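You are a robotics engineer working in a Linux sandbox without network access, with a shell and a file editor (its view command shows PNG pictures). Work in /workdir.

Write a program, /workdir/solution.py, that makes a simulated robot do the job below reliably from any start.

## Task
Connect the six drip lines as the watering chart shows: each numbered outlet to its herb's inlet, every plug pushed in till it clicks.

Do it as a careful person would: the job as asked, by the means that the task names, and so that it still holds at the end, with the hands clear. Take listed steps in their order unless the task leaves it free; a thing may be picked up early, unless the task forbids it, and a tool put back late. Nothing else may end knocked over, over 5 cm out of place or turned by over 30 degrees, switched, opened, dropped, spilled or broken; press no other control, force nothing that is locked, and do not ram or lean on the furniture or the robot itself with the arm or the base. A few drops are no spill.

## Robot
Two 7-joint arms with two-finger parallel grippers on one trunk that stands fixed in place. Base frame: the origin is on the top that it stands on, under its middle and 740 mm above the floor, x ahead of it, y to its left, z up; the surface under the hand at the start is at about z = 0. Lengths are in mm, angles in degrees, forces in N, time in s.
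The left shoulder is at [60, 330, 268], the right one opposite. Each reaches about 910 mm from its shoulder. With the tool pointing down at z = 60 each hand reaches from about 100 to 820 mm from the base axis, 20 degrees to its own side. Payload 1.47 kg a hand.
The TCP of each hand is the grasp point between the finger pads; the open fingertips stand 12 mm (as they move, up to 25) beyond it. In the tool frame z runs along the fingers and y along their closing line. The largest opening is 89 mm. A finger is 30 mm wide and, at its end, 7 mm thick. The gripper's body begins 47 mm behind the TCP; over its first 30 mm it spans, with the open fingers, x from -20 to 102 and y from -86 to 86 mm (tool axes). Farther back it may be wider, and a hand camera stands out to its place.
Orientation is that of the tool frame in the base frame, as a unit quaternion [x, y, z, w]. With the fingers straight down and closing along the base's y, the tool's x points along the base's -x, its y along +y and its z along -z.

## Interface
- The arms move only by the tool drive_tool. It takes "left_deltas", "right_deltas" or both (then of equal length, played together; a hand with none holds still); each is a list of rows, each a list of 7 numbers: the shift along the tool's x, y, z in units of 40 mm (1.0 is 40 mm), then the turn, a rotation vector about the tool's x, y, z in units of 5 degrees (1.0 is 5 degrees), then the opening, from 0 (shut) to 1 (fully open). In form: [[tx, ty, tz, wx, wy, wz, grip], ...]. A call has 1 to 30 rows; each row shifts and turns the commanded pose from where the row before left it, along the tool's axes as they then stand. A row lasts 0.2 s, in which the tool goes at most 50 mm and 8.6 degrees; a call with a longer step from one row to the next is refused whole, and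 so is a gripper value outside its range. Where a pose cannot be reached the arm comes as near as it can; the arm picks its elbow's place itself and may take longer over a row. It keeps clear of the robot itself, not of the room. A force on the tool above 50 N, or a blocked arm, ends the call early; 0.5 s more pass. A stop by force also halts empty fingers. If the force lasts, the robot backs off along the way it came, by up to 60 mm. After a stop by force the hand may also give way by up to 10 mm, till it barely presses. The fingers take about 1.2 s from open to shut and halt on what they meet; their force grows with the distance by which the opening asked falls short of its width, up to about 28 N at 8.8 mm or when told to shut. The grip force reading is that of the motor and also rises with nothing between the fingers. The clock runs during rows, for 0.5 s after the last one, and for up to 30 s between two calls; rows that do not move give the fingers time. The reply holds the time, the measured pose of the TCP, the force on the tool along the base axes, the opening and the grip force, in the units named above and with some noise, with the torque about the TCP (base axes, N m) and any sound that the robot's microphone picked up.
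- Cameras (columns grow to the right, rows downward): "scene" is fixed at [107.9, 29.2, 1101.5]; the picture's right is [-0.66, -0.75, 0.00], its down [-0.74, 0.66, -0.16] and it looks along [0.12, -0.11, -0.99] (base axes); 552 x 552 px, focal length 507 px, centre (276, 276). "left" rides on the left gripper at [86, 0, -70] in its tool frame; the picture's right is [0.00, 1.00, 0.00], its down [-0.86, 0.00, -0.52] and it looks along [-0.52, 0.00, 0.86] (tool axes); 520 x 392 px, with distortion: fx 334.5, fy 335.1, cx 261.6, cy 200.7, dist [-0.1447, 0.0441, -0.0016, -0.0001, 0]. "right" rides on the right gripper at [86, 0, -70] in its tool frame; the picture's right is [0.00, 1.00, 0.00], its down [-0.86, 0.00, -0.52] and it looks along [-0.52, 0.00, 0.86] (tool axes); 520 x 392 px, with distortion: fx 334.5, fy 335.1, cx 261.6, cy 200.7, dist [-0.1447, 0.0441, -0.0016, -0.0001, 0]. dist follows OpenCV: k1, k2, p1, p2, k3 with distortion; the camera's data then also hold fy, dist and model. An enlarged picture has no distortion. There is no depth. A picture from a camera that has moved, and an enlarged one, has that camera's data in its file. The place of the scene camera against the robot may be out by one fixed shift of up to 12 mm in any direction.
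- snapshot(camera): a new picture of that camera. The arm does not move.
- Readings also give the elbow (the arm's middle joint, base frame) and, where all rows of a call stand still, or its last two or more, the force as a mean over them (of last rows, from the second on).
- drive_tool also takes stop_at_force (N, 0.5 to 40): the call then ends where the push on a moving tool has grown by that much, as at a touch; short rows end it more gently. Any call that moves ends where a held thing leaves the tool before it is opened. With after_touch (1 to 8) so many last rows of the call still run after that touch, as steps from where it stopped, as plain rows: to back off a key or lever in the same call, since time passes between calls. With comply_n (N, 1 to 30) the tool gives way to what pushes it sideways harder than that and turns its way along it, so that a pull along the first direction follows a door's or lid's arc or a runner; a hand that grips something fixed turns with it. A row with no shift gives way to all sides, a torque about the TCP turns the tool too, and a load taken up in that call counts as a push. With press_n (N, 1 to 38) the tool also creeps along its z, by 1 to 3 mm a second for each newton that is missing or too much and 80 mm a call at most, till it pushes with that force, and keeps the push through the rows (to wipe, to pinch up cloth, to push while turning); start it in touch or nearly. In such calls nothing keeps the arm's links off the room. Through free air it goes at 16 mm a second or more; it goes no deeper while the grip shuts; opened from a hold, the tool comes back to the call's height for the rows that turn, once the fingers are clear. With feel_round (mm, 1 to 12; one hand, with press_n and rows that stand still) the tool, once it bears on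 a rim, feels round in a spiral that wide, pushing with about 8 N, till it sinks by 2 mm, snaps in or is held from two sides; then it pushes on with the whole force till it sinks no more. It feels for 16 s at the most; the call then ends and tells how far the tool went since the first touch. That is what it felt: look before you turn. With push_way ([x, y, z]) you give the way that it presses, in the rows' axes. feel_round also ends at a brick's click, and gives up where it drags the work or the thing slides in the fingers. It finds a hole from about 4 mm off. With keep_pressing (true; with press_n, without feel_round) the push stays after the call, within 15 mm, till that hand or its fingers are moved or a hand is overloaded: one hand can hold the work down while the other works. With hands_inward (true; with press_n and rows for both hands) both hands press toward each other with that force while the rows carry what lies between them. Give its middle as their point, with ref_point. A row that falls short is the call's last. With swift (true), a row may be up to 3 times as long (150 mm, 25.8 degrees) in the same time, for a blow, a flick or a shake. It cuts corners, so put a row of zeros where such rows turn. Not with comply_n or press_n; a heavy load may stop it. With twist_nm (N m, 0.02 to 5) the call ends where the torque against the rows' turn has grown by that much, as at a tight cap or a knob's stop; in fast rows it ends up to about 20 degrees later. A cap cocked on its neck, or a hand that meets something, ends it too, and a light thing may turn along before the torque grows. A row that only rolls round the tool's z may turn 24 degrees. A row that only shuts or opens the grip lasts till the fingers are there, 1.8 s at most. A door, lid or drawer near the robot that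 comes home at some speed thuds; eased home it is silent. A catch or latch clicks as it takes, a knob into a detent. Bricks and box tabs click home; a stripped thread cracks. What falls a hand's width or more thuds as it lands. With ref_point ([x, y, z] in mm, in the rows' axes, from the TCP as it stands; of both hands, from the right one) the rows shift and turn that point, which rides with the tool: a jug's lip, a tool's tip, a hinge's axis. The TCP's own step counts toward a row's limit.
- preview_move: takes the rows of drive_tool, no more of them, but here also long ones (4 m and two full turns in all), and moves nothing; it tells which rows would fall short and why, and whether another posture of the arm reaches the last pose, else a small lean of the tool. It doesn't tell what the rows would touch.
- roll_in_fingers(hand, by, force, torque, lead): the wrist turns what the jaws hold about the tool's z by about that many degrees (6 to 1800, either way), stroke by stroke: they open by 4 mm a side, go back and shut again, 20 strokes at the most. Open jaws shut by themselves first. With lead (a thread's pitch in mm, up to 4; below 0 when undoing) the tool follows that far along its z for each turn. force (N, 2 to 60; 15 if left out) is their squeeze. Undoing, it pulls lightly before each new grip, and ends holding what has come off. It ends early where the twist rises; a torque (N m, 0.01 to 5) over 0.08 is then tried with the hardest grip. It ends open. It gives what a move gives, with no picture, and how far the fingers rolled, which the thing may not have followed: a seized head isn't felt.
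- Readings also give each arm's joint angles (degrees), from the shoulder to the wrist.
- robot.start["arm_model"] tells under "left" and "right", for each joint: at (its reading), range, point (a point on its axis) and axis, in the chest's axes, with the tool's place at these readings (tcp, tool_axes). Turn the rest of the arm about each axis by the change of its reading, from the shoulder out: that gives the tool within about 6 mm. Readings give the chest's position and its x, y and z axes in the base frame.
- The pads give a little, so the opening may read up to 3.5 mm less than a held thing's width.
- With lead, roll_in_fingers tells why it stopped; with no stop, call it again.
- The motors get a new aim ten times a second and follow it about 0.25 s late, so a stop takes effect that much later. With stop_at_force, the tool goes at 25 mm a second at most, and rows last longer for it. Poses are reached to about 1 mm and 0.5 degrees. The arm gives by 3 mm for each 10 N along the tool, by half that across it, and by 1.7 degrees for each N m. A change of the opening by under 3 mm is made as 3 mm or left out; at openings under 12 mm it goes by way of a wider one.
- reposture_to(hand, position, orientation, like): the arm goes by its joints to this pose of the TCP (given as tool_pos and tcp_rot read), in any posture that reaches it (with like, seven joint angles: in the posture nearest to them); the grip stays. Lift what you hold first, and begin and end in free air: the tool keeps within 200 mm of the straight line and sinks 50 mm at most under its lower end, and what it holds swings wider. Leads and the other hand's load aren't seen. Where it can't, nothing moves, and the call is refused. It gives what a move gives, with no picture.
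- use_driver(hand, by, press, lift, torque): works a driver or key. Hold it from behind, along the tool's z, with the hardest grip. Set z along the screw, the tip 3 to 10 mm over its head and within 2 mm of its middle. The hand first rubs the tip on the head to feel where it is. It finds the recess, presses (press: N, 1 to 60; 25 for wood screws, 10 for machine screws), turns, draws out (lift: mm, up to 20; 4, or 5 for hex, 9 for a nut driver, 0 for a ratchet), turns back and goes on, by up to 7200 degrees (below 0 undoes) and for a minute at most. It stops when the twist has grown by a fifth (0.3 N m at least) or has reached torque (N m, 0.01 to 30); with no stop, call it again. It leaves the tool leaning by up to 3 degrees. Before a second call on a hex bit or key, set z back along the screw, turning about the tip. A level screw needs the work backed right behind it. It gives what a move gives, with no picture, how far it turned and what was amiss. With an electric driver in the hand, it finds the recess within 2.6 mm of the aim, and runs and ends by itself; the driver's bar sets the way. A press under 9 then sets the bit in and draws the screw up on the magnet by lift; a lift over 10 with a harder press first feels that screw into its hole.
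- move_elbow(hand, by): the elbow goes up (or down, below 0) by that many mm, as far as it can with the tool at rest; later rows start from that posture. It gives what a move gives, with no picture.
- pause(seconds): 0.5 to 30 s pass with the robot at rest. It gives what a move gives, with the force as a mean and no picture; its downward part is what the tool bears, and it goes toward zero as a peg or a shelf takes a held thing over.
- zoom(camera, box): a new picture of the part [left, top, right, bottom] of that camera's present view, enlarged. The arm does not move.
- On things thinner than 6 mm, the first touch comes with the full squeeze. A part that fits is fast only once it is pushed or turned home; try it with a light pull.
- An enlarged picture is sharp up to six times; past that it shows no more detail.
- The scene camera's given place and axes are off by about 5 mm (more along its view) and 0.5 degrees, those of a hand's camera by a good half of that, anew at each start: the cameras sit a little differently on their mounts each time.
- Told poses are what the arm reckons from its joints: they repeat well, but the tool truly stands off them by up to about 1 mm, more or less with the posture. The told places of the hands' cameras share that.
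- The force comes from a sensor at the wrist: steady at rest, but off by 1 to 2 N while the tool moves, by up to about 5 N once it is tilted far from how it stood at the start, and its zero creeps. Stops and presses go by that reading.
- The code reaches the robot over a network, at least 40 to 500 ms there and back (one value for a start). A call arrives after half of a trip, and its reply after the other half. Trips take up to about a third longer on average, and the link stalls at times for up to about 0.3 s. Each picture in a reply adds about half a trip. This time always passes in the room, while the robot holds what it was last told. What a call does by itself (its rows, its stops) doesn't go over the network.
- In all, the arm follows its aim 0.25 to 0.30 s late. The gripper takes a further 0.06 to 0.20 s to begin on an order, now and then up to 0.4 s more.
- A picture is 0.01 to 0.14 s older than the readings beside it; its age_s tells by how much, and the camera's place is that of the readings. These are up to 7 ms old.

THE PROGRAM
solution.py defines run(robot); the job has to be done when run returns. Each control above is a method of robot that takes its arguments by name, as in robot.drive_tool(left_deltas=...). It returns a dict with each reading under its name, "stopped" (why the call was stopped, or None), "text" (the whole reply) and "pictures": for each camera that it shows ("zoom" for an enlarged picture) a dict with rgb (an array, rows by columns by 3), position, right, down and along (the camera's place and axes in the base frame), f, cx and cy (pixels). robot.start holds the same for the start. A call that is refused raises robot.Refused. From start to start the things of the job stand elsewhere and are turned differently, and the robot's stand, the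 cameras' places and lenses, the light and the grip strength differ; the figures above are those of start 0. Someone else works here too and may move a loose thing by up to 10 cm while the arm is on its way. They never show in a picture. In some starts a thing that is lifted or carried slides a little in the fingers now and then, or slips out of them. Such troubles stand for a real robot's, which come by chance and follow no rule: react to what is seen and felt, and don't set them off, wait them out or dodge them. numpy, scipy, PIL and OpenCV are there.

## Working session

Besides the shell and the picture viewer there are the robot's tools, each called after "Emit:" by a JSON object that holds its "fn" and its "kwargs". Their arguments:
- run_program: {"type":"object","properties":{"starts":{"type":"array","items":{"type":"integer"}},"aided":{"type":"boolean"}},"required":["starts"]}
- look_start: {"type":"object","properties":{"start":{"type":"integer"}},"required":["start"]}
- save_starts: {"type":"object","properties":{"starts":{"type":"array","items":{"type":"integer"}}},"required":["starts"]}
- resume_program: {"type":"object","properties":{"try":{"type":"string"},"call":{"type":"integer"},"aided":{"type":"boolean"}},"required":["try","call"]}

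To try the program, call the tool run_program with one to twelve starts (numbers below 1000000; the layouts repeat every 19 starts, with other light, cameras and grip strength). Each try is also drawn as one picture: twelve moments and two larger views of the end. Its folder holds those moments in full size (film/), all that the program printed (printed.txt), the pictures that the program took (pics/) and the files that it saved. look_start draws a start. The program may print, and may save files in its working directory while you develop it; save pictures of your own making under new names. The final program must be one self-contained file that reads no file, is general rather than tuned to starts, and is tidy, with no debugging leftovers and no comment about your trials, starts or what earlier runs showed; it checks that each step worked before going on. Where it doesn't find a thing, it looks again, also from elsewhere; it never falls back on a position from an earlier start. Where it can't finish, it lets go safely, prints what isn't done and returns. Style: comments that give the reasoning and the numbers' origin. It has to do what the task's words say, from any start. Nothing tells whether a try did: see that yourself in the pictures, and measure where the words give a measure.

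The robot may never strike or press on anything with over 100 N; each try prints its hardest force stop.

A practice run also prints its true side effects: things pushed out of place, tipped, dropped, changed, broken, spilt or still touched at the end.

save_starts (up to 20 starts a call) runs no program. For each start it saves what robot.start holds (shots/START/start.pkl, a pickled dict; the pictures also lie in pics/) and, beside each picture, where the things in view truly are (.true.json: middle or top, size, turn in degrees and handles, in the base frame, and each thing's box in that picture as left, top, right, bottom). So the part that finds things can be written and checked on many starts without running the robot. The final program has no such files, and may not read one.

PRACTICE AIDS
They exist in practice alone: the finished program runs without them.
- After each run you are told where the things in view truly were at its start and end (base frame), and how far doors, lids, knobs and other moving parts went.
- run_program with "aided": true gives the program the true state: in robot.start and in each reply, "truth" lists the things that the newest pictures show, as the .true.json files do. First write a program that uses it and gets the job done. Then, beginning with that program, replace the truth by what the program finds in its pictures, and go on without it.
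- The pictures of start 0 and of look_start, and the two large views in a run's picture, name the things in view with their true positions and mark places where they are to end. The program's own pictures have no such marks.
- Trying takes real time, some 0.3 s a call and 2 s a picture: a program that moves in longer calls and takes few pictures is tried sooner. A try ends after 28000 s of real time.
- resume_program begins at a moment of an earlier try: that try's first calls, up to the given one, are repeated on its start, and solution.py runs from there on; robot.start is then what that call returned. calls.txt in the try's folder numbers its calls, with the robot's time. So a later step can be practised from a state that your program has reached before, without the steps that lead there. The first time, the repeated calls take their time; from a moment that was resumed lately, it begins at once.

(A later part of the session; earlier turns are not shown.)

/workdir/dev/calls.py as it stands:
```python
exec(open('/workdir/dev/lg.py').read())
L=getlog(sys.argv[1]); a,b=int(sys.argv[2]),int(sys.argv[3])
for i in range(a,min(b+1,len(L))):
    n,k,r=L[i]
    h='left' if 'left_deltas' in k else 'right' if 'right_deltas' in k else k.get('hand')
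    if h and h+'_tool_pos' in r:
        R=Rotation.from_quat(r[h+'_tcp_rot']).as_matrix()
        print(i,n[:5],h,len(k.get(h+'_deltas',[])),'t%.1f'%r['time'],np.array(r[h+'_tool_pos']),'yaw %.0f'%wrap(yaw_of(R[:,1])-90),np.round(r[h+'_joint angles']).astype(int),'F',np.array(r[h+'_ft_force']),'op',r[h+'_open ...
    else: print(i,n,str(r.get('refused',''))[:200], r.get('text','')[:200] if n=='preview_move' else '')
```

```bash
cd /workdir && cat src/h_job.py && cat src/c_motion.py
```

```text
# --------------------------------------------------------------- the whole job

@dataclass
class Step:
    plug: Plug
    socket: Socket
    action: str                    # "connect" or "finish"; or first "shift" the plug or "pull" its line elsewhere
    grip: Grip = PLAIN
    hand: Hand = None
    folded: bool = False
    blame: float = 1.0             # how much a failure of this step speaks against trying it again


class Job:
    def __init__(self, robot):
        self.link = Link(robot)
        self.hands = {1: Hand(self.link, "left"), -1: Hand(self.link, "right")}
        self.sockets = []
        self.middle = np.zeros(3)  # of the outlets
        self.plans = {}            # the newest plan of each side
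        self.loose = {1: [], -1: []}
        self.tried = []            # all steps so far

    def park(self, hand):
        """Have a hand wait off to its side, and farther out if the rig stands toward that side."""
        position, axes = hand.parking
        hand.travel((position + max(hand.side * self.middle[1], 0) * heading(90 * hand.side), axes))

    def use(self, side, opening=FULL_OPENING, folded=False):
        """A hand that is ready to work. One arm works at a time."""
        self.park(self.hands[-side])
        hand = self.hands[side]
        hand.asked = opening
        hand.settle(folded)
        return hand

    def side_of(self, point):
        return 1 if point[1] > self.middle[1] else -1

    def off_middle(self, point):
        return abs(point[1] - self.middle[1])

    # ---- looking

    def survey(self, stagger, first):
        """Find the sockets along the whole front, and read from the chart which belong together."""
        views = []
        for side in (first, -first):
            hand = self.use(side)
            hand.mount_error = np.zeros(3)
            own = []
            # The views aim beyond the mat, 155 mm apart, so that each socket is in two pictures
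            # at least. The outer ones turn outward with the arm, which spares the last joint.
            for y in (535, 380, 225, 70):
                aim = np.array([440 + stagger, side * (y - stagger), 230])
                yaw = side * max(side * yaw_of(aim - hand.foot) + 5, 0)
                hand.travel(hand.pose_for_eye(aim - 200 * heading(yaw), attitude(yaw, 22)))
                own.append((hand.snapshot(), hand.axes))
            hand.mount_error = mount_error(hand.camera, [view for view, _ in own])
            print('mount', hand.mount_error)  #DBG
            for view, axes in own:
                view.eye += axes @ hand.mount_error
                views.append(view)
        sockets = make_sockets(find_rings(views), views)
        self.middle = np.mean([socket.centre for socket in sockets if socket.is_outlet], 0)
        # The chart stands on the back of the outlets' box.
        hand.travel(hand.pose_for_eye(self.middle + [-250, stagger, 330], attitude(0, 40)))
        pair_sockets(sockets, read_chart(hand.snapshot(), self.middle + [95, 0, 55]), views)
        self.sockets = sockets
        for s in sockets: print(s.name, s.centre, '%.1f' % yaw_of(s.axis), s.partner.name)  #DBG

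    def look_over(self, side, again=False):
        """Find the loose plugs on one side of the outlets. Looking again, from elsewhere, adds to them."""
        hand = self.use(side)
        # The camera looks straight down between the open fingers, and is clear of its own arm.
        centre = at_height(self.middle + [-160, side * 280, 0], LYING)
        eye = centre + ([-50, -side * 90, 440] if again else [10, 0, 480])
        hand.travel(hand.pose_for_eye(eye, attitude(90 * side, -22 if again else -31, -7 * side * again)))
        corners = np.array([[i, j, 0] for i in (160, -160) for j in (150, -150)])
        views = [hand.zoom(centre + [0, y, 0] + corners) for y in (-145, 145)]
        plan = self.plans[side] = Plan(views, centre - [190, 310, 0], centre + [190, 310, 0], LYING, self.middle[0])
        found = [plug for colour in COLOURS for plug in plan.plugs(colour) if self.is_loose(plug, plan)]
        if again:
            found += [old for old in self.loose[side] if not any(old.is_near(plug, 15) for plug in found)]
        self.loose[side] = found
        print('loose', side, ' '.join('%s(%d,%d|%d %.2f %d)' % (p.colour[0], p.centre[0], p.centre[1], p.yaw, p.clarity, plan.obstacle(PLAIN.soles(p), p, found)) for p in self.loose[side]))  #DBG
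        PLANS.append((len(self.link.robot.log) - 1, side, plan.corner, cv2.imencode('.jpg', np.uint8(np.clip(plan.rgb * plan.seen[..., None], 0, 255)))[1]))  #DBG

    def is_loose(self, plug, plan):
        """Not a plug that sits in its socket, nor a part of the robot's white feet."""
        return (not any(socket.colour == plug.colour and plan.shows_in(plug, socket) for socket in self.sockets)
                and all(np.linalg.norm(plug.centre - hand.foot) > 75 for hand in self.hands.values())
                and plug.centre[0] < self.middle[0] - 3)

    def inspect(self):
        """Look at every plug that was put in. One that is not home any more is pressed again, or struck off."""
        for i in range(0, len(self.sockets), 3):
            group = [socket for socket in self.sockets[i:i + 3] if socket.colour]
            if group:
                seats = np.array([socket.seat for socket in group])
                hand = self.use(self.side_of(seats[0]))
                hand.travel(hand.pose_for_eye(seats.mean(0) + [-140, 0, 175], attitude(0, TILT)))
                view = hand.zoom(seats, 35)
                for socket in group:
                    socket.gap = gap_at(socket, view)
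                    if socket.gap > FLUSH:
                        hand.asked = 2 * BODY_RADIUS + PLAY
                        hand.travel(raised(PLAIN.pose(socket.seat - 6 * socket.axis, socket.yaw), 50))
                        secure(hand, socket)

    # ---- choosing

    def namesakes(self, plug):
        return [other for other in self.loose[1] + self.loose[-1]
                if other.colour == plug.colour and not other.is_near(plug, 30)]

    def sockets_for(self, plug):
        """The sockets that this plug may go to, each with a cost that sets the order of the work.

        A line that is carried back over one that lies on it hooks round it and
        may not reach. So all first ends go to outlets, beginning with the line
        next to the rig, and then the second ends to inlets. Both fill from the
        middle out, so that a line passes over the outer sockets while they are empty.
        The lines lie staggered: the ends that stick out go first, which bares
        the others. A left end takes the left socket of its pair, so that no
        line has to be turned round.
        """
        used = [socket for socket in self.sockets if socket.colour == plug.colour]
        if used:
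            return [(180 + self.off_middle(s.partner.centre) / 2, s.partner) for s in used if not s.partner.colour]
        side, outer = self.side_of(plug.centre), True
        other = max(self.namesakes(plug), key=lambda p: p.clarity, default=None)
        if other:
            side = np.sign(plug.centre[1] - other.centre[1])
            outer = side == self.side_of((plug.centre + other.centre) / 2)
        order = (self.middle[0] - plug.centre[0]) / 1.5 + 50 * (not outer)
        return [(order + 90 * (not s.is_outlet) + min(map(self.off_middle, (s.centre, s.partner.centre))) / 8, s)
                for s in self.sockets
                if not s.colour and not s.partner.colour and side * (s.centre[1] - s.partner.centre[1]) > 0]

    def arms_for(self, start, goal, margin=4):
        """The ways to carry something from one tool pose to another, as (effort, hand, folded), easiest first."""
        if not is_clear(start, self.middle - margin * heading(0)):
            return []
        ways = []
        for hand, folded in itertools.product(self.hands.values(), (False, True)):
            # A wrist is folded only near its foot. It then stands 130 mm out beyond
            # the hand, where the tallest plant must not be.
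            if folded and (np.linalg.norm(hand.arm_line(start)) > 330 or start[0][0] > self.middle[0] - 130):
                continue
            effort = hand.effort(start, goal, folded)
            if effort < np.inf:
                ways.append((effort, hand, folded))
        return sorted(ways, key=lambda way: way[0])

    def tried_on(self, plug):
        """The steps that were of no use, since this plug still lies where it lay."""
        return [step for step in self.tried if step.plug.is_near(plug, 12)]

    def steps_for(self, plug, socket, side):
        """What could be done with a plug, as (cost, step). What has been of no use costs more each time."""
        plan, tried = self.plans[side], self.tried_on(plug)
        covered = plan.cover(plug, NOSE + 2 * BODY_HALF + BOOT) > NOSE + 3
        options = [(22, Step(plug, socket, "pull"))]
        if plan.shows_in(plug, socket) and plug.axis @ socket.axis > 0.9:
            options.append((-10, Step(plug, socket, "finish")))
        for action, grip in [("connect", PLAIN), *(("shift", grip) for grip in GRIPS)]:
            if any(other.colour and grip.meets(plug, other) for other in self.sockets):
                continue
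            start, goal = grip.pose(plug.centre, plug.yaw), PLAIN.pose(socket.seat, socket.yaw)
            # A line under a finger can be rolled away, a plug cannot.
            obstacle = plan.obstacle(grip.soles(plug), plug, self.loose[side])
            cost = 25 * covered + np.interp(obstacle, [0, 2 * LINE_RADIUS, 14], [0, 5, 35])
            cost += 25 * any(grip.pinches(plug, other) for other in self.loose[side])
            if action == "shift":
                goal, cost = start, cost + 12 + grip.tilt / 9 + 2 * (grip.turn % 90 != 0)
            options += [(cost + effort / 10, Step(plug, socket, action, grip, hand, folded))
                        for effort, hand, folded in self.arms_for(start, goal, -2 if grip.by_ends else 4)]
        # A line has two plugs: one that is less clear than two others is hardly real.
        clearer = (sum(other.clarity > plug.clarity for other in self.namesakes(plug))
                   + sum(s.colour == plug.colour for s in self.sockets))
        doubt = 300 * max(0.7 - plug.clarity, 0) + 400 * (clearer >= 2) + 3 * len(tried) ** 2
        for cost, step in options:
            alike = [old for old in tried if (old.action, old.grip.by_ends) == (step.action, step.grip.by_ends)]
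            same = [old for old in alike if old.grip.turn == step.grip.turn]
            same += [old for old in same if (old.grip, old.hand, old.folded) == (step.grip, step.hand, step.folded)]
            yield cost + doubt + sum(10 * old.blame for old in alike) + sum(3 * old.blame for old in same), step

    def steps_to_clear(self, plug, side):
        """What could be done ahead of its turn with a plug that is in the way, as (cost, step)."""
        moved = sum(step.plug.colour == plug.colour and step.action != "connect" for step in self.tried)
        for _, socket in sorted(self.sockets_for(plug), key=lambda option: option[0])[:1]:
            for cost, step in self.steps_for(plug, socket, side):
                # A line to an outer inlet would lie across the ends that have yet to be carried inward.
                if step.action != "connect" or self.off_middle(socket.centre) < TANGLE + 40:
                    yield cost + 5 * moved ** 2, step

    def best_step(self):
        options = []
        for side, plugs in self.loose.items():
            for plug in plugs:
                burden = self.plans[side].burden(plug, plugs)
                if burden: print('   burden', burden.colour, 'on', plug.colour, side)  #DBG
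                for order, socket in self.sockets_for(plug):
                    options += [(order + 45 * bool(burden) + cost, step)
                                for cost, step in self.steps_for(plug, socket, side)]
                    if burden:
                        options += [(order + cost, step) for cost, step in self.steps_to_clear(burden, side)]
                # A plug that has got among the loops or under the sockets is fetched out before more lines bury it.
                if self.off_middle(plug.centre) < TANGLE or plug.centre[0] > self.middle[0] - OVERHANG:
                    options += self.steps_to_clear(plug, side)
        return min(options, key=lambda option: option[0])[1] if options else None

    def choose(self):
        """The best next step, by a fresh look at both sides, and by a second one while a plug is missing."""
        first = self.side_of(self.tried[-1].plug.centre) if self.tried else 1
        for again in (False, True):
            for side in (-first, first) if again else (first, -first):
                self.look_over(side, again)
            known = [socket.colour for socket in self.sockets]
            known += [plug.colour for plug in self.loose[1] + self.loose[-1] if plug.clarity > 0.65]
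            if all(known.count(colour) >= 2 for colour in COLOURS):
                break
        return self.best_step()

    def free_spot(self, step, pulled=None):
        """A near place where the plug would lie with room round it, and from where an arm can plug it in."""
        plug = step.plug
        side = self.side_of(plug.centre if step.socket.is_outlet else step.socket.centre)
        plan, own_plan = self.plans[side], self.plan_of(plug)
        spots = plan.points[::6, ::6][plan.seen[::6, ::6]]
        x, y, _ = (spots - self.middle).T
        spots = spots[(x > -235) & (x < -80) & (np.abs(y) > TANGLE + 40) & (np.abs(y) < 480)]
        shifts = (spots - plug.centre) * [1, 1, 0]
        lengths = np.linalg.norm(shifts, axis=1)
        cost = (lengths / 100) ** 2 + (lengths < 35) + np.linalg.norm(spots - step.socket.centre, axis=1) / 300
        cost += 30 * plan.share(plan.others(plug.colour), spots, plug.axis, range(-44, 33, 4), range(-28, 29, 4))
        # The line will run about straight from a point well behind the plug. It should neither
        # cross the other loose ends nor be bowed, since then it springs back.
        root = own_plan.end_of(own_plan.follow(plug.colour, plug.centre, 240))
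        line = root + (spots - root)[:, None] * np.linspace(0.15, 1, 80)[:, None]
        for colour in {other.colour for other in self.loose[side]} - {plug.colour}:
            cost += 2.5 * plan.at(plan.masks[colour].round(), line).max(1)
        cost += np.maximum(np.linalg.norm(plug.centre - root) - np.linalg.norm(spots - root, axis=1), 0) / 50
        # Toward the mat's middle line, since the plug springs part of the way back.
        cost += ((spots[:, 0] - self.middle[0] + 155) / 65) ** 2
        if pulled is not None:
            cost += 2 * np.maximum(0.7 - unit(shifts) @ pulled, 0)
        goal = PLAIN.pose(step.socket.seat, step.socket.yaw)
        for spot in spots[np.argsort(cost)]:
            there = step.grip.pose(spot, plug.yaw)
            if step.hand and not (is_clear(there, self.middle - 10 * heading(0))
< truncated lines 253-403 >
...oot[0] + LANE + 40), y, 320]), hand.axes))
        # Each new try looks from other places, and at the chart with the other hand's camera.
        for stagger, first in ((0, -1), (25, 1), (-25, -1), (40, 1)):
            try:
                self.survey(stagger, first)
                break
            except Setback as setback:
                print(f"Looking again: {setback}.")
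        actions = {"connect": self.connect, "finish": self.finish, "shift": self.shift, "pull": self.pull}
        for _ in range(6 * len(self.sockets)):
            try:
                if all(socket.colour for socket in self.sockets) or "pop" in self.link.sounds:
                    self.link.sounds = ""
                    self.inspect()
                    if all(socket.colour for socket in self.sockets):
                        return
                step = self.choose()
                if not step:
                    break
                print('STEP t=%.0f' % self.link.state['time'], step.action, step.plug.colour, step.plug.centre, (step.socket.name, step.hand and step.hand.name, step.folded), step.grip.turn, step.grip.tilt)  #DBG
                self.tried.append(step)
                actions[step.action](step)
            except Setback as setback:
                print(f"Trying again: {setback}.")
                self.recover()
                self.n = getattr(self, 'n', 0) + 1  #DBG
                if self.n > MAXFAIL: return  #DBG
        self.inspect()


def run(robot):
    job = Job(robot)
    try:
        job.work()
    except Exception as error:     # whatever ends the work, the hands still have to let go
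        print(f"Stopped: {error}.")
    with contextlib.suppress(Setback):
        job.recover()
        for hand in job.hands.values():
            job.park(hand)
    undone = [socket.name for socket in job.sockets if not socket.is_done]
    if not job.sockets:
        print("Not done: the sockets or the chart could not be made out, so no line is connected.")
    elif undone:
        print(f"Not done: no plug is home in {', '.join(undone)}.")
    else:
        print("All six lines are connected as the chart shows.")
# ------------------------------------------------------------------ motion

class Link:
    """The robot, its newest readings and what it has heard, shared by both hands."""

    def __init__(self, robot):
        self.robot = robot
        self.state = dict(robot.start)
        self.sounds = ""

    def call(self, control, **arguments):
        try:
            reply = getattr(self.robot, control)(**arguments)
        except self.robot.Refused as refusal:
            raise Setback(f"{control} was refused: {refusal}") from None
        if "left_tool_pos" in reply:
            self.state = reply
        self.sounds += str(reply.get("heard") or "")
        if reply.get('heard'): print('heard', reply['heard'])  #DBG
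        return reply


class Hand:
    """One arm with its gripper and camera, driven in base coordinates.

    With the wrist in its usual posture the elbow cannot bend enough for plugs
    near the arm's foot. With the wrist folded under it can, but the reach is
    shorter. So the posture is chosen anew for each plug.
    """

    def __init__(self, link, name):
        self.link, self.name = link, name
        self.side = 1 if name == "left" else -1
        start = link.robot.start
        self.model = start["arm_model"][name]
        self.chest = np.array(start["chest position"]), np.array(start["chest axes"]).T
        self.foot = at_height(self.chest[0] + self.chest[1] @ self.model["point"][0], 0)
        self.parking = self.pose_at(PARKED[False])
        self.asked = self.opening
        self.mount_error = np.zeros(3)
        # The camera's model in the tool's frame, to aim pictures before they are taken.
        self.camera = self.snapshot()
        position, axes = self.pose
        self.camera.eye = (self.camera.eye - position) @ axes
        self.camera.axes = axes.T @ self.camera.axes

    def reading(self, name):
        return np.array(self.link.state[f"{self.name}_{name}"], float)

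    @property
    def position(self):
        return self.reading("tool_pos")

    @property
    def axes(self):
        return Rotation.from_quat(self.reading("tcp_rot")).as_matrix()

    @property
    def pose(self):
        return self.position, self.axes

    @property
    def joints(self):
        return self.reading("joint angles")

    @property
    def opening(self):
        return float(self.reading("opening"))

    @property
    def is_closed(self):
        return self.asked < max(self.opening - 1, LINE_OPENING)

    @property
    def force(self):
        return self.reading("ft_force")

    @property
    def folded(self):
        return bool(abs(self.joints[4]) > 90 and self.joints[5] < 0)

    @property
    def is_wedged(self):
        """With two joints at their stops, the arm has too few left to go straight."""
        return (np.abs(self.joints[:, None] - self.model["range"]) < 5).sum() >= 2

    def rows(self, way):
        grip = float(np.clip(self.asked / FULL_OPENING, 0, 1))
        return [np.round([*((q - p) @ a / 40), *(turn_between(a, b) / 5), grip], 6).tolist()
                for (p, a), (q, b) in zip(way, way[1:])]

    def drive(self, *poses, step=35.0, turn=8.0, rest=0, **options):
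        """Go straight through poses in rows of at most step and turn. True unless stopped."""
        way = [self.pose]
        for pose in poses:
            way += between(way[-1], pose, step, turn)
        rows = self.rows(way + way[-1:] * rest)
        for i in range(0, len(rows), 30):
            if self.link.call("drive_tool", **{f"{self.name}_deltas": rows[i:i + 30]}, **options)["stopped"]:
                return False
        return True

    def reaches(self, *poses):
        way = [self.pose]
        for pose in poses:
            way += self.sweep(way[-1], pose)
        reply = self.link.call("preview_move", **{f"{self.name}_deltas": self.rows(way)})
        if "fall short" in reply["text"]: print(reply["text"], self.joints)  #DBG
        return "fall short" not in reply["text"]

    def shift(self, by, **options):
        return self.drive((self.position + by, self.axes), **options)

    def is_at(self, pose, slack=1):
        return (np.linalg.norm(pose[0] - self.position) < 4 * slack
                and np.linalg.norm(turn_between(self.axes, pose[1])) < 2 * slack)

    def move(self, *poses, slack=1, **options):
        """Like drive, but the last pose has to be reached; the arm gets a second go at it."""
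        if self.drive(*poses, **options) and not self.is_at(poses[-1]):
            self.drive(poses[-1], **options)
        if not self.is_at(poses[-1], slack):
            raise Setback(f"the {self.name} arm " + ("was held up" if self.link.state["stopped"] else "fell short"))

    def set_opening(self, opening):
        self.asked = opening
        return self.drive(rest=1)

    def push_on(self, way, axes, rest):
        """One more short step of a push. Under load the arm bends sideways too, which this steers against."""
        load = self.force - rest
        return self.drive((self.position + 2.5 * way + (load - load @ way * way) * GIVE, axes), step=2)

    def ease(self, rest):
        """Give way till the hand feels about that force, so that nothing springs as the fingers open."""
        for _ in range(3):
            load = self.force - rest
            if np.linalg.norm(load) < 5:
                break
            self.shift(load * GIVE, step=5)

    def arm_line(self, pose):
        """From the arm's foot to under its wrist."""
        return at_height(pose[0] - WRIST * pose[1][:, 2] - self.foot, 0)

    def twist(self, pose, folded, near=None):
        """The last joint's angle at a pose with the elbow up, counted within half a turn of near.

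        With that joint at 0 the camera looks toward the arm's foot, or about away
        from it if the wrist is folded.
        """
        near = MID_TWIST[folded] if near is None else near
        yaw = yaw_of(pose[1][:, 1]) - 90 - yaw_of(self.arm_line(pose))
        return near + wrap(self.side * yaw + (20 if folded else -180) - near)

    def turning(self, start, goal, folded, twist=None):
        """The change of yaw from start to goal, taken the way round that keeps the last joint off its stop."""
        return (wrap(yaw_of(self.arm_line(goal)) - yaw_of(self.arm_line(start)))
                + self.side * (self.twist(goal, folded) - self.twist(start, folded, twist)))

    def sweep(self, start, goal, twist=None):
        """Poses that lead from start to goal, less than half a turn apart."""
        angle = self.turning(start, goal, self.folded, twist)
        parts = int(abs(angle) // 150) + 1
        return [(start[0] + (goal[0] - start[0]) * t, about_z(angle * t) @ start[1])
                for t in np.arange(1, parts) / parts] + [goal]

    def effort(self, start, goal, folded):
        """A cost for carrying something from start to goal in one posture; infinite if it is out of reach."""
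        spans = [np.linalg.norm(self.arm_line(pose)) for pose in (start, goal)]
        twists = [self.twist(pose, folded) for pose in (start, goal)]
        near, far = REACH[folded]
        if not all(near < span < (far if abs(twist) < 170 else 400) for span, twist in zip(spans, twists)):
            return np.inf
        # The other arm stands in the way from about 200 mm beyond the middle, and round its foot.
        if self.side * start[0][1] < -200 or np.linalg.norm(start[0] - self.foot * [1, -1, 1]) < 220:
            return np.inf
        # Looking at the start takes some more twist, and the hand must keep off the arm's own foot.
        outline = start[0] + HAND_CORNERS @ start[1].T - self.foot
        if abs(twists[0] - MID_TWIST[folded]) > 162 or np.linalg.norm(outline[:, :2], axis=1).min() < 72:
            return np.inf
        return abs(self.turning(start, goal, folded)) / 90 + spans[0] / 60 + spans[1] / 200 + folded

    def travel(self, goal):
        """Bring the empty hand about to a pose, by way of the free lane between the arms' feet and the rig."""
        if self.is_at(goal):
            return
        here, axes = self.pose
        height = max(LANE_HEIGHT, min(here[2], goal[0][2]))
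        enter, leave = (np.array([self.foot[0] + LANE, here[1] + t * (goal[0][1] - here[1]), height])
                        for t in (0.15, 0.85))
        self.move((at_height(here, max(here[2], 100)), axes), (enter, axes),
                  *self.sweep((enter, axes), (leave, goal[1]), self.joints[6]), goal, step=45.0, slack=6)

    def pose_at(self, joints):
        position, axes = np.array(self.model["tcp"]), np.array(self.model["tool_axes"]).T
        for i in reversed(range(7)):
            turn = Rotation.from_rotvec(unit(self.model["axis"][i]) * (joints[i] - self.model["at"][i]), True)
            position = turn.apply(position - self.model["point"][i]) + self.model["point"][i]
            axes = turn.as_matrix() @ axes
        return self.chest[0] + self.chest[1] @ position, self.chest[1] @ axes

    def hop(self, joints):
        """Go to a posture by joints, in stages so short that the hand cannot stray on its way."""
        stages = int(np.abs(joints - self.joints).max() // 50) + 1
        for stage in np.linspace(self.joints, joints, stages + 1)[1:]:
            position, axes = self.pose_at(stage)
            # The robot's search for a way is a matter of chance, so a refusal is not final.
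            for _ in range(5):
                with contextlib.suppress(Setback):
                    self.link.call("reposture_to", hand=self.name, position=position.tolist(), like=stage.tolist(),
                                   orientation=Rotation.from_matrix(axes).as_quat().tolist())
                    break
            print('   hop', self.name, stage.round(), self.joints.round(), self.position.round(), _)  #DBG
            if not self.is_at((position, axes), 2):
                raise Setback(f"the {self.name} arm did not change its posture")

    def climb(self):
        """Bring the TCP straight to the parking place with the least turn of the joints, however the hand leans."""
        low, high = (np.array(self.model["range"]) + [12, -12]).T      # postures at a stop are refused
        for position in np.linspace(self.position, self.parking[0], 5)[1:]:
            now = np.clip(self.joints, low, high)
            self.hop(least_squares(lambda joints: np.r_[self.pose_at(joints)[0] - position, joints - now],
                                   now, bounds=(low, high)).x)

    def settle(self, folded):
        """Take a known posture if the wrist has to be turned over or the elbow has wandered off.

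        This is done high above the mat, where the swinging hand meets nothing.
        """
        if self.is_wedged:
            self.climb()
        elif folded == self.folded and abs(self.joints[2]) < 90 and self.reading("elbow")[2] > 420:
            return
        else:
            print('settle', self.name, folded, self.joints, self.reading('elbow'))  #DBG
            self.travel(self.parking)
        if abs(self.joints[2]) > 90:
            # The shoulder has turned over. With the upper arm upright its first and third
            # joint are in line, and can be unwound against each other with the hand at rest.
            upright = PARKED[self.folded] * [1, 0, 1, 0, 1, 1, 1] + [0, 0, 0, 85, 0, 0, 0]
            wound = np.array([1, 0, -1, 0, 0, 0, 0])
            self.hop(upright + wound * ((self.joints - upright) @ wound) / 2)
            self.hop(upright)
        self.hop(PARKED[self.folded])
        if folded != self.folded:
            self.hop(HALF_FOLDED)
            self.hop(PARKED[folded])

    def pose_for_eye(self, eye, axes):
        """The tool pose that puts the camera at eye."""
        return np.asarray(eye, float) - axes @ self.camera.eye, axes

    def snapshot(self):
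        picture = self.link.call("snapshot", camera=self.name)["pictures"][self.name]
        return View(picture, self.axes @ self.mount_error)

    def zoom(self, points, around=0.0):
        """An enlarged picture of the points and of so many mm around them."""
        local = (np.reshape(points, (-1, 3)) - self.position) @ self.axes - self.mount_error
        size = self.camera.size
        uv = np.clip(self.camera.project(local), 0, size)
        rim = around * self.camera.focal / np.linalg.norm(local - self.camera.eye, axis=1).min()
        low, high = np.maximum(uv.min(0) - rim, 0), np.minimum(uv.max(0) + rim, size)
        span = size * np.clip(((high - low) / size).max(), 1 / 6, 1)
        corner = np.clip((low + high - span) / 2, 0, size - span)
        box = [int(round(v)) for v in (*corner, *(corner + span))]
        picture = self.link.call("zoom", camera=self.name, box=box)["pictures"]["zoom"]
        return View(picture, self.axes @ self.mount_error)
```

```bash
cd /workdir && sed -n 250,410p src/h_job.py; cat dev/mkgo.py; cat dev/build.sh; cat dev/final.sh
```

```text
        for spot in spots[np.argsort(cost)]:
            there = step.grip.pose(spot, plug.yaw)
            if step.hand and not (is_clear(there, self.middle - 10 * heading(0))
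                                  and step.hand.effort(there, there, step.folded) < np.inf):
                continue
            # Let go, the plug swings as its line wills.
            if all(self.arms_for(PLAIN.pose(spot, plug.yaw + swing), goal) for swing in (0, 15, -15)):
                return spot
        raise Setback("there is no free place on the mat")

    def plan_of(self, plug):
        return self.plans[1 if plug in self.loose[1] else -1]

    # ---- doing

    def pinch_line(self, plug):
        """Take a line as near to its plug as the fingers fit: (hand, place, way to the plug)."""
        def pinch(place, way):
            return at_height(place, MAT + FINGER_REACH), attitude(yaw_of(way))

        # Where pulling was of no use, places farther along come first, and one among other lines will do.
        futile = sum(old.action == "pull" for old in self.tried_on(plug)[:-1])
        crowded = futile > 0 or self.off_middle(plug.centre) < TANGLE / 2
        holds = sorted(self.plan_of(plug).holds_on_line(plug, plug.centre, 300, crowded),
                       key=lambda hold: np.linalg.norm(hold[0] - plug.centre) < 60 * (futile % 4))
        for (place, way), facing in itertools.product(holds, (1, -1)):
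            arms = self.arms_for(pinch(place, facing * way), pinch(place, facing * way))
            if arms:
                break
        else:
            raise Setback(f"the fingers fit nowhere round the {plug.colour} line")
        _, hand, folded = arms[0]
        # Before the outlets the line lies up on others, at a height that one picture does not tell. There
        # the fingers open wider, and only a piece that runs along the line of sight is seen where it is.
        heaped = self.off_middle(place) < TANGLE / 2
        self.use(hand.side, LINE_OPENING + 7 * heaped, folded).travel(look_pose(hand, place, yaw_of(facing * way)))
        close = Plan([hand.zoom(place, 55)], place - 60, place + 60, MAT + LINE_RADIUS, self.middle[0])
        holds = [(spot, along * np.sign(along @ way)) for spot, along in close.holds_on_line(plug, place, 30, crowded)
                 if abs(along @ way) > 0.9 * heaped]
        holds = [(spot, along) for spot, along in holds if is_clear(pinch(spot, facing * along), self.middle)]
        if not holds:
            raise Setback(f"the fingers do not fit round the {plug.colour} line")
        place, way = holds[0]
        if not any(reach_down(hand, pinch(place, facing * way), 18 if crowded else 2.5) for _ in range(2)):
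            raise Setback(f"the fingers find no room at the {plug.colour} line")
        hand.set_opening(LINE_RADIUS)
        print('pinched', place, hand.position, hand.opening)  #DBG
        if not 1.25 * LINE_RADIUS < hand.opening < 3.2 * LINE_RADIUS:
            raise Setback(f"the {plug.colour} line is not in the fingers")
        return hand, place, way

    def pull(self, step):
        """Bring a plug to a free place by its line."""
        plug, plan = step.plug, self.plan_of(step.plug)
        hand, place, way = self.pinch_line(plug)
        # A short end is stiff and goes where the hand goes; a long one can only be pulled.
        length = np.linalg.norm(place - plug.centre)
        shift = at_height(self.free_spot(step, -way if length > 65 else None) - plug.centre, 0)
        # The plug is first drawn out backward from under whatever lies across it.
        cover, height = plan.cover(plug, min(length, 65) + BODY_HALF + NOSE), 35
        if self.off_middle(place) < TANGLE / 2:
            # Before the outlets there is no way through the loops but over them.
            cover, height = 0, CARRY + min(length, 65) / 2
        start = hand.position
        drawn, goal = (start - way * (cover + 12 * (cover > 0)), hand.axes), (start + shift, hand.axes)
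        print('shift', shift, 'length %.0f' % length, 'drawn', drawn[0] - hand.position)  #DBG
        if not hand.drive(raised(hand.pose, 8), raised(drawn, 8), raised(drawn, height), raised(goal, height),
                          raised(goal, 4), step=10, stop_at_force=5):
            # A taut line would stay caught on the fingers.
            hand.shift(20 * unit(start - hand.position), step=5, stop_at_force=10)
        let_go(hand)

    def approach(self, step):
        """Bring the step's hand over its plug and look at that closely: (plug, view)."""
        plug, grip = step.plug, step.grip
        hand = self.use(step.hand.side, grip.widths[1] + PLAY, step.folded)
        above = look_pose(hand, plug.centre, plug.yaw)
        if step.action == "shift" or not is_clear(above, self.middle):
            above = raised(grip.pose(plug.centre, plug.yaw), 95)
        hand.travel(above)
        plug, view = examine(hand, plug, self.plan_of(plug).view, self.middle[0])
        print('close', plug.centre, 'yaw %.1f pitch %.1f roll %.1f clarity %.2f' % (plug.yaw, plug.pitch, plug.roll, plug.clarity), TRUE(hand, plug))  #DBG
        # At its ends the fingertips stand out less than the plug itself, so there they need no margin.
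        if not is_clear(grip.pose(plug.centre, plug.yaw), self.middle + 2 * grip.by_ends * heading(0)):
            raise Setback(f"the {plug.colour} plug lies too close to the boxes")
        return plug, view

    def shift(self, step):
        """Take a plug that cannot be plugged in from where it lies, and lay it in a better place."""
        spot = self.free_spot(step)
        plug, view = self.approach(step)
        goal = step.grip.pose(spot, plug.yaw)
        pick(step.hand, step.grip, plug, [view], [goal])
        lay_down(step.hand, goal, 25)

    def connect(self, step):
        hand, socket = step.hand, step.socket
        plug, view = self.approach(step)
        onward = [PLAIN.pose(at_height(socket.seat - STAGING * socket.axis, CARRY), socket.yaw),
                  PLAIN.pose(socket.centre, socket.yaw)]
        hold = Hold(hand, pick(hand, PLAIN, plug, [view], onward))
        origin = hand.pose
        # A line that is plugged in at its other end is not tugged: 5 N may pull a plug out. But where
        # it drags through other lines, each new try may pull a little harder.
        tries = sum(old.action == "connect" and old.socket is socket for old in self.tried)
        pull = (2 if socket.partner.colour else 5) + min(2 * tries, 10)
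        try:
            # Backward first, or the nose may lift a line that hangs before it.
            hold.carry(raised(origin, 3), (origin[0] - 15 * heading(plug.yaw) + 8 * UP, origin[1]),
                       raised(origin, CARRY - hold.plug.centre[2]))
            print('aloft', hand.opening, hand.reading('grip_force'))  #DBG
            if hand.opening > 2 * BODY_RADIUS + 0.1:
                raise Setback(f"the {plug.colour} plug did not come up cleanly")
            start, goal = hand.pose, hold.before(socket)
            # A first end is carried back along its own line. Low down, that would push the other end
            # about the table; twice as high, the line rolls up into a loop and the other end stays.
            arc = 0 if socket.partner.colour else CARRY
            aloft = start[0] + 0.15 * (goal[0] - start[0]) + arc * UP, start[1]
            hold.carry(aloft, *hand.sweep(aloft, raised(goal, arc)), goal, stop_at_force=pull)
            step.blame = 0.5       # the plug has got this far, so it lay well enough
            if not any(hold.insert(socket) for _ in range(3)):
                raise Setback(f"the {plug.colour} plug did not click into {socket.name}")
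        except Setback:
            # Back the way it came, which leaves the lines in their order; but not up onto another line.
            hold.check()
            if hold.depth(socket) > -40:
                hold.carry(hold.before(socket))
            lay_down(hand, origin if plug.centre[2] < LYING + 4 else PLAIN.pose(self.free_spot(step), plug.yaw), 50)
            raise
        socket.colour = plug.colour
        let_go(hand)
        secure(hand, socket)
        if not socket.colour:
            raise Setback(f"the {plug.colour} plug did not stay in {socket.name}")

    def finish(self, step):
        """Press a plug home that seems to hang in its socket, if a closer look bears that out."""
        step.socket.colour = step.plug.colour
        self.inspect()

    def recover(self):
        """After a setback: hands open and up, whatever they were doing."""
        for hand in self.hands.values():
            if hand.position[2] < 70 or hand.is_closed:
                let_go(hand)
            if hand.is_wedged:
                hand.settle(hand.folded)

    def work(self):
        for hand in self.hands.values():
            # The hands may start above the plants: up first, then back.
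            x, y, z = hand.position
            hand.move((np.array([x, y, max(z, 300)]), hand.axes),
                      (np.array([min(x, hand.foot[0] + LANE + 40), y, 320]), hand.axes))
        # Each new try looks from other places, and at the chart with the other hand's camera.
        for stagger, first in ((0, -1), (25, 1), (-25, -1), (40, 1)):
            try:
                self.survey(stagger, first)
                break
            except Setback as setback:
                print(f"Looking again: {setback}.")
# dev/mkgo.py y:colour ... : harness that surveys anew, takes these sockets as filled, and goes on with the job
import sys
F={int(a.split(':')[0]):a.split(':')[1] for a in sys.argv[1:]}
mid=int(input())
open('/workdir/dev/t_go.py','w').write(f'''
def _survey(self, stagger, first):
    for side in (1, -1):
        hand = self.use(side); own = []
        for y in (535, 380, 225, 70):
            aim = np.array([440, side * y, 230]); yaw = side * max(side * yaw_of(aim - hand.foot) + 5, 0)
            hand.travel(hand.pose_for_eye(aim - 200 * heading(yaw), attitude(yaw, 22))); own.append(hand.snapshot())
        hand.mount_error = mount_error(hand.camera, own); print('mount', hand.mount_error)
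    ys = [390, 290, 190, 90, 54, 18, -18, -54, -90, -190, -290, -390]
    S = self.sockets = [Socket(np.array([439.5, {mid} + y, 42.3]), heading(0), f'socket {{{mid} + y}}', abs(y) < 100) for y in ys]
    for a, b in ((3, 1), (4, 9), (5, 0), (6, 11), (7, 2), (8, 10)): S[a].partner, S[b].partner = S[b], S[a]
    for s in S: s.colour = {F}.get(int(s.centre[1]))
    self.middle = np.array([439.5, {mid}, 42.3])
Job.survey = _survey
''')
cd /workdir && cat src/*.py dev/rec.py > solution.py && python3 dev/lint.py
cd /workdir && cat src/*.py | grep -v '#DBG$' > solution.py && python3 -c "
import ast,re
s=open('/workdir/solution.py').read(); ast.parse(s)
print(len(s.split('\n')),'lines; longest',max(map(len,s.split('\n'))), 'prints',len(re.findall(r'print\(',s)), re.findall(r'DBG|TRUE|PLANS|MAXFAIL|truth|open\(',s))"
```

```bash
cd /workdir && python3 dev/calls.py 054_start158 620 720 | cut -c1-220; grep -n -E "touched|wiped|behind|held up|seated\? " runs/054_start158/printed.txt | tail -40
```

```text
620 drive right 1 t1028.4 [ 417.5 -350.4   61.3] yaw 1 [  40   -8  -47  158  -14   20 -175] F [-9.9  0.5 -1.6] op 14.1  
621 drive right 1 t1029.3 [ 417.4 -350.4   61.3] yaw 1 [  40   -8  -46  159  -14   19 -174] F [-1.6 -0.3 -8.8] op 14.1  
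622 drive right 1 t1030.1 [ 417.4 -350.2   61.4] yaw 1 [  40   -8  -46  159  -15   19 -174] F [-2.3 -3.2 -9. ] op 14.1  
623 drive right 1 t1030.9 [ 417.3 -350.7   61.6] yaw 1 [  40   -8  -47  159  -14   19 -175] F [-5.3  5.1 -5.4] op 14.1  
624 drive right 1 t1031.7 [ 417.3 -350.4   61.6] yaw 1 [  40   -8  -46  159  -14   19 -174] F [-3.8 -0.1 -6.4] op 14.1  
625 drive right 1 t1033.6 [ 417.5 -350.1   62.3] yaw 1 [  40   -8  -46  158  -14   19 -174] F [-4.2  0.5 -1.1] op 20.7  
626 drive right 4 t1035.0 [ 411.6 -349.3  113.4] yaw 1 [  33  -22  -40  158  -24   32 -167] F [-1.9  2.8 -1.8] op 21.1  
627 zoom  
628 drive right 2 t1036.9 [ 414.7 -351.9   93.2] yaw 0 [  31  -18  -41  162  -27   21 -165] F [-1.   1.   0.3] op 20.7  
629 drive right 11 t1038.4 [ 415.4 -351.1   92.9] yaw 0 [  31  -18  -41  162  -27   21 -165] F [-2.2  0.7  0.5] op 20.7  stopped in row 5 (right hand): the force on the tool changed by as much as was asked; the commanded
630 drive right 10 t1041.0 [ 415.7 -351.5   52.2] yaw 0 [  38   -7  -47  164  -20    7 -170] F [-0.7  0.9  1.1] op 21.1  
631 drive right 21 t1045.8 [ 389.3 -349.2   68.5] yaw 0 [  39  -12  -44  157  -16   33 -172] F [-1.8  0.2  3.8] op 20.7  stopped in row 21 (right hand): the force on the tool changed by as much as was asked; the commande
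632 drive right 1 t1046.6 [ 389.6 -349.4   68.6] yaw 0 [  39  -12  -44  157  -16   33 -172] F [-1.8  0.5  3.1] op 20.7  
633 drive right 4 t1048.1 [ 389.7 -349.8  118.1] yaw 0 [  35  -22  -40  154  -20   45 -168] F [0.2 0.2 0.6] op 21.1  
634 drive right 19 t1052.5 [ 280.  -402.5  332. ] yaw -91 [  0 -50 -11 138  -8  91 -96] F [0.2 0.3 0.6] op 21.1  
635 drive left 19 t1056.9 [380.6 330.5 160. ] yaw -0 [  45  -41  -45  156  -36   54 -152] F [0.6 0.6 0.5] op 88.8  
636 zoom  
637 drive left 11 t1061.0 [380.4  94.4 158.8] yaw 0 [  60  -13  -21  143  -14   44 -132] F [-0.2  0.5  0.4] op 88.8  
638 zoom  
639 drive left 20 t1066.8 [279.6 441.  332.8] yaw 90 [ 14 -52 -24 136 -18  94 -92] F [-0.1  0.2  0.2] op 88.8  
640 drive right 20 t1073.2 [378.9 -14.7 160.2] yaw -0 [  40   -2    6  132   -7   45 -129] F [ 0.3 -0.1  0.7] op 88.8  
641 zoom  
642 drive right 11 t1078.0 [ 378.9 -249.9  158.5] yaw 0 [  30  -29  -16  157  -14   45 -155] F [-0.2  0.1  0.4] op 88.8  
643 zoom  
644 drive right 10 t1082.8 [ 406.5 -350.8  112.9] yaw 0 [  34  -21  -40  157  -23   35 -167] F [0.1 0.3 0.1] op 20.7  
645 zoom  
646 drive right 3 t1084.7 [ 415.6 -348.9   93.7] yaw 0 [  31  -18  -40  162  -29   20 -164] F [0.3 0.3 0.6] op 20.7  
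647 drive right 10 t1086.5 [ 419.  -349.9   93.8] yaw 0 [  32  -17  -41  161  -28   20 -164] F [-0.3  0.5  0.9] op 20.7  stopped in row 6 (right hand): the force on the tool changed by as much as was asked; the commanded
648 drive right 10 t1089.1 [ 418.  -350.1   51.8] yaw -0 [  40   -6  -48  163  -18    8 -171] F [0.1 0.8 0.7] op 20.7  
649 drive right 21 t1094.0 [ 389.5 -349.6   66.5] yaw 0 [  40  -12  -46  157  -15   32 -173] F [-1.9  0.5  2.8] op 21.1  stopped in row 21 (right hand): the force on the tool changed by as much as was asked; the commande
650 drive right 1 t1094.8 [ 389.4 -349.6   66.4] yaw 0 [  40  -11  -46  157  -15   32 -173] F [-1.5  0.6  3.3] op 21.1  
651 drive right 4 t1096.3 [ 388.9 -350.2  115.8] yaw 0 [  36  -22  -41  154  -20   44 -169] F [0.1 0.1 0.7] op 20.7  
652 drive right 19 t1100.8 [ 279.9 -401.1  331.9] yaw -90 [  1 -51 -11 139  -8  91 -96] F [ 0.4 -0.1 -0.1] op 20.7  
653 drive left 20 t1105.4 [381.5 329.6 159.8] yaw -0 [  49  -44  -49  156  -40   56 -149] F [0.  0.  0.6] op 88.8  
654 zoom  
655 drive left 11 t1109.4 [380.1  93.7 160.4] yaw 0 [  64  -13  -26  143  -15   45 -131] F [0.3 0.  0.3] op 88.8  
656 zoom  
657 drive left 20 t1115.2 [278.6 441.3 331.4] yaw 90 [ 17 -54 -26 136 -20  94 -90] F [-0.2  0.   0.2] op 88.8  
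658 drive right 20 t1121.6 [380.3 -16.2 159.2] yaw -0 [  40   -2    6  132   -7   45 -129] F [ 0.2  0.2 -0.2] op 88.8  
659 zoom  
660 drive right 11 t1126.4 [ 378.6 -250.2  157.3] yaw -0 [  31  -29  -16  157  -14   44 -155] F [0.4 0.3 0.7] op 88.8  
661 zoom  
662 drive right 10 t1131.3 [ 406.3 -350.4  112.4] yaw 0 [  34  -21  -40  157  -23   35 -167] F [ 0.2  0.4 -0.1] op 21.1  
663 zoom  
664 drive right 3 t1133.2 [ 415.8 -350.2   94. ] yaw 0 [  31  -18  -40  162  -29   20 -164] F [0.7 0.5 0.4] op 21.1  
665 drive right 10 t1135.0 [ 419.1 -349.6   93.5] yaw 0 [  32  -17  -41  161  -28   20 -164] F [-0.3  0.1  0.5] op 21.1  stopped in row 6 (right hand): the force on the tool changed by as much as was asked; the commanded
666 drive right 10 t1137.5 [ 418.5 -350.2   52.3] yaw 0 [  40   -6  -48  163  -17    8 -172] F [-0.1  0.3  0.8] op 21.1  
667 drive right 21 t1142.5 [ 390.7 -349.1   65.3] yaw 0 [  40  -11  -46  157  -15   32 -173] F [-0.8  0.8  3.7] op 21.1  stopped in row 21 (right hand): the force on the tool changed by as much as was asked; the commande
668 drive right 1 t1143.3 [ 390.7 -349.2   65.3] yaw 0 [  40  -11  -46  156  -15   32 -173] F [-0.8  0.9  3.8] op 21.1  
669 drive right 4 t1144.8 [ 389.6 -349.7  114.6] yaw 0 [  36  -21  -41  154  -20   44 -168] F [0.1 0.2 0.4] op 21.1  
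670 drive right 19 t1149.2 [ 279.6 -401.3  332.2] yaw -90 [  1 -51 -11 139  -9  91 -96] F [-0.1  0.4  0.6] op 21.1  
671 drive left 19 t1153.5 [381.1 330.5 159.6] yaw -0 [  53  -46  -52  155  -44   58 -146] F [ 0.3 -0.1  0.6] op 88.8  
672 zoom  
673 drive left 11 t1157.7 [380.8  93.3 160.1] yaw 0 [  69  -14  -30  143  -17   45 -129] F [0.2 0.  0.9] op 88.8  
674 zoom  
675 drive left 20 t1163.6 [279.4 442.  332.5] yaw 90 [ 20 -55 -27 136 -22  96 -88] F [-0.1  0.2  0.7] op 88.8  
676 drive right 20 t1170.0 [380.1 -16.3 160. ] yaw -0 [  40   -2    6  133   -7   44 -129] F [0.1 0.5 0.2] op 88.8  
677 zoom  
678 drive right 11 t1174.8 [ 378.3 -250.2  158.3] yaw 0 [  31  -29  -16  157  -14   45 -155] F [0.1 0.1 0.6] op 88.8  
679 zoom  
680 drive right 9 t1179.5 [ 405.9 -349.2  112.4] yaw 0 [  34  -21  -40  157  -23   36 -166] F [0.2 0.1 0.7] op 20.7  
681 zoom  
682 drive right 3 t1181.4 [ 415.3 -350.3   93.4] yaw -0 [  31  -18  -41  162  -28   20 -164] F [0.2 0.5 0.5] op 20.7  
683 drive right 11 t1183.2 [ 419.2 -350.    93.8] yaw -0 [  32  -17  -41  161  -28   20 -164] F [-0.2  0.7  0.5] op 20.7  stopped in row 6 (right hand): the force on the tool changed by as much as was asked; the commande
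684 drive right 10 t1185.7 [ 418.8 -350.3   52.2] yaw 1 [  40   -6  -48  163  -18    8 -171] F [0.3 0.1 0.9] op 20.7  
685 drive right 21 t1190.8 [ 388.7 -350.1   63.5] yaw 0 [  40  -11  -46  157  -14   32 -174] F [-2.1  0.5  6.1] op 20.7  stopped in row 21 (right hand): the force on the tool changed by as much as was asked; the commande
686 drive right 1 t1191.6 [ 388.7 -350.2   63.5] yaw 0 [  40  -11  -46  157  -14   32 -174] F [-2.2  0.4  6.1] op 20.7  
687 drive right 4 t1193.0 [ 388.4 -350.6  112.6] yaw -0 [  36  -21  -41  154  -20   44 -169] F [0.4 0.2 0.7] op 20.7  
688 drive right 19 t1197.3 [ 280.3 -401.8  331.7] yaw -90 [  1 -50 -11 139  -8  91 -96] F [-0.4  0.1  0.3] op 20.7  
689 drive left 19 t1201.7 [381.3 329.9 160.3] yaw -0 [  56  -49  -54  155  -46   61 -144] F [ 0.6 -0.1  0.3] op 88.8  
690 zoom  
691 drive left 11 t1205.7 [381.6  94.  159.8] yaw 0 [  74  -14  -36  142  -18   46 -128] F [0.2 0.  0.2] op 88.8  
692 zoom  
693 drive left 20 t1211.5 [278.6 442.2 331. ] yaw 90 [ 24 -57 -29 136 -24  96 -86] F [-0.3  0.1  0.6] op 88.8  
694 drive right 20 t1217.9 [377.4 -15.6 158.4] yaw -0 [  40   -2    6  133   -7   45 -129] F [0.1 0.3 0.6] op 88.8  
695 zoom  
696 drive right 11 t1222.7 [ 379.6 -249.9  159.7] yaw 0 [  31  -29  -16  156  -14   45 -155] F [0.6 0.4 0.2] op 88.8  
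697 zoom  
698 drive right 10 t1227.6 [ 406.  -350.2  112.2] yaw 0 [  34  -21  -40  157  -23   35 -167] F [ 0.4 -0.5  0.5] op 21.1  
699 zoom  
700 drive right 20 t1232.9 [ 279.3 -401.3  332.2] yaw -90 [  2 -51 -12 139  -9  91 -95] F [ 0.2 -0.1  0.8] op 21.1  
438:[656] seated? outlet 3 from the left orange [2.2 0.  2.2] clarity 3.39 gap -4.5 0.0 edge 2.0
439:[659] seated? outlet 4 from the left white [ 0.4  0.5 -1.3] clarity 4.07 gap 0.7 0.3 edge 2.0
440:[659] seated? outlet 5 from the left yellow [ 2.7 -0.4 -1.1] clarity 3.46 gap -1.8 0.0 edge 2.3
441:[659] seated? outlet 6 from the left blue [ 1.  -0.4 -2.2] clarity 3.04 gap 1.1 0.6 edge 1.6
442:[661] seated? inlet 4 from the left green [ 2.6  0.4 -1.1] clarity 3.17 gap -1.8 0.0 edge 0.9
443:[661] seated? inlet 5 from the left blue [ 1.4 -0.6 -0.8] clarity 3.30 gap -0.7 9.9 edge 0.7
444:[661] seated? inlet 6 from the left white [-2.1  1.1 -3. ] clarity 4.11 gap 3.8 4.8 edge 1.1
445:[663] seated? inlet 6 from the left white [-2.4  1.4 -2.6] clarity 4.06 gap 3.6 4.6 edge 2.6
446:[665] touched [ 3.7  0.5 -0.3] [-0.3  0.1  0.5] True
447:[666] wiped [  3.1  -0.1 -41.5] [-0.1  0.3  0.8] False
448:[667] Trying again: the right arm was held up.
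449:[672] seated? inlet 1 from the left orange [ 1.7 -1.4 -0.4] clarity 2.62 gap -1.6 0.4 edge 0.6
450:[672] seated? inlet 2 from the left red [ 2.2 -0.2 -0.1] clarity 2.76 gap -2.2 9.9 edge 0.4
451:[672] seated? inlet 3 from the left yellow [0.7 0.7 0.8] clarity 3.60 gap -1.6 0.0 edge 1.5
452:[674] seated? outlet 1 from the left red [ 3.1 -1.5  2.2] clarity 3.12 gap -5.4 0.0 edge 1.9
453:[674] seated? outlet 2 from the left green [ 2.6 -0.  -0.4] clarity 2.84 gap -2.4 0.4 edge 2.1
454:[674] seated? outlet 3 from the left orange [ 3.1 -0.1  2.3] clarity 3.43 gap -5.6 0.0 edge 2.0
455:[677] seated? outlet 4 from the left white [ 0.   0.3 -0.7] clarity 4.05 gap 0.6 0.3 edge 2.1
456:[677] seated? outlet 5 from the left yellow [ 1.9 -0.5  0.6] clarity 3.38 gap -2.9 0.0 edge 0.8
457:[677] seated? outlet 6 from the left blue [ 0.9 -0.4 -2.1] clarity 2.97 gap 1.2 0.7 edge 1.8
458:[679] seated? inlet 4 from the left green [ 2.6  0.7 -1. ] clarity 3.16 gap -1.7 0.0 edge 0.8
459:[679] seated? inlet 5 from the left blue [ 1.4 -0.4 -0.8] clarity 3.40 gap -0.7 9.9 edge 0.5
460:[679] seated? inlet 6 from the left white [-0.9  0.7 -3.9] clarity 4.26 gap 3.1 4.5 edge 1.1
461:[681] seated? inlet 6 from the left white [-1.1  1.2 -2.7] clarity 3.93 gap 5.4 6.0 edge 2.5
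462:[683] touched [3.8 0.1 0. ] [-0.2  0.7  0.5] True
463:[684] wiped [  3.4  -0.2 -41.6] [0.3 0.1 0.9] False
464:[685] Trying again: the right arm was held up.
465:[690] seated? inlet 1 from the left orange [ 1.9 -1.2 -0.4] clarity 2.55 gap -1.7 0.6 edge 0.7
466:[690] seated? inlet 2 from the left red [ 2.4 -0.1 -0.1] clarity 2.78 gap -2.3 9.9 edge 0.3
467:[690] seated? inlet 3 from the left yellow [1.1 0.6 0.6] clarity 3.53 gap -1.7 0.0 edge 1.5
468:[692] seated? outlet 1 from the left red [ 2.6 -1.8  2. ] clarity 3.21 gap -4.7 0.0 edge 1.9
469:[692] seated? outlet 2 from the left green [ 2.  -0.3 -0.4] clarity 2.92 gap -1.7 0.4 edge 2.3
470:[692] seated? outlet 3 from the left orange [ 2.1 -0.2  2.8] clarity 3.42 gap -5.1 0.0 edge 1.8
471:[695] seated? outlet 4 from the left white [ 0.2  0.5 -0.9] clarity 4.29 gap 0.6 0.4 edge 2.2
472:[695] seated? outlet 5 from the left yellow [ 2.7 -0.3 -0.3] clarity 3.67 gap -3.0 0.0 edge 1.0
473:[695] seated? outlet 6 from the left blue [ 1.  -0.3 -2.1] clarity 3.27 gap 1.0 0.7 edge 1.9
474:[697] seated? inlet 4 from the left green [ 2.9  0.6 -1.7] clarity 3.00 gap -1.6 0.0 edge 0.8
475:[697] seated? inlet 5 from the left blue [ 0.8 -0.5 -0.4] clarity 3.23 gap -0.5 9.9 edge 0.6
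476:[697] seated? inlet 6 from the left white [-3.   1.8 -2.1] clarity 4.39 gap 4.0 5.0 edge 1.0
477:[699] seated? inlet 6 from the left white [-2.3  1.3 -2.3] clarity 4.17 gap 4.4 5.2 edge 2.5
```

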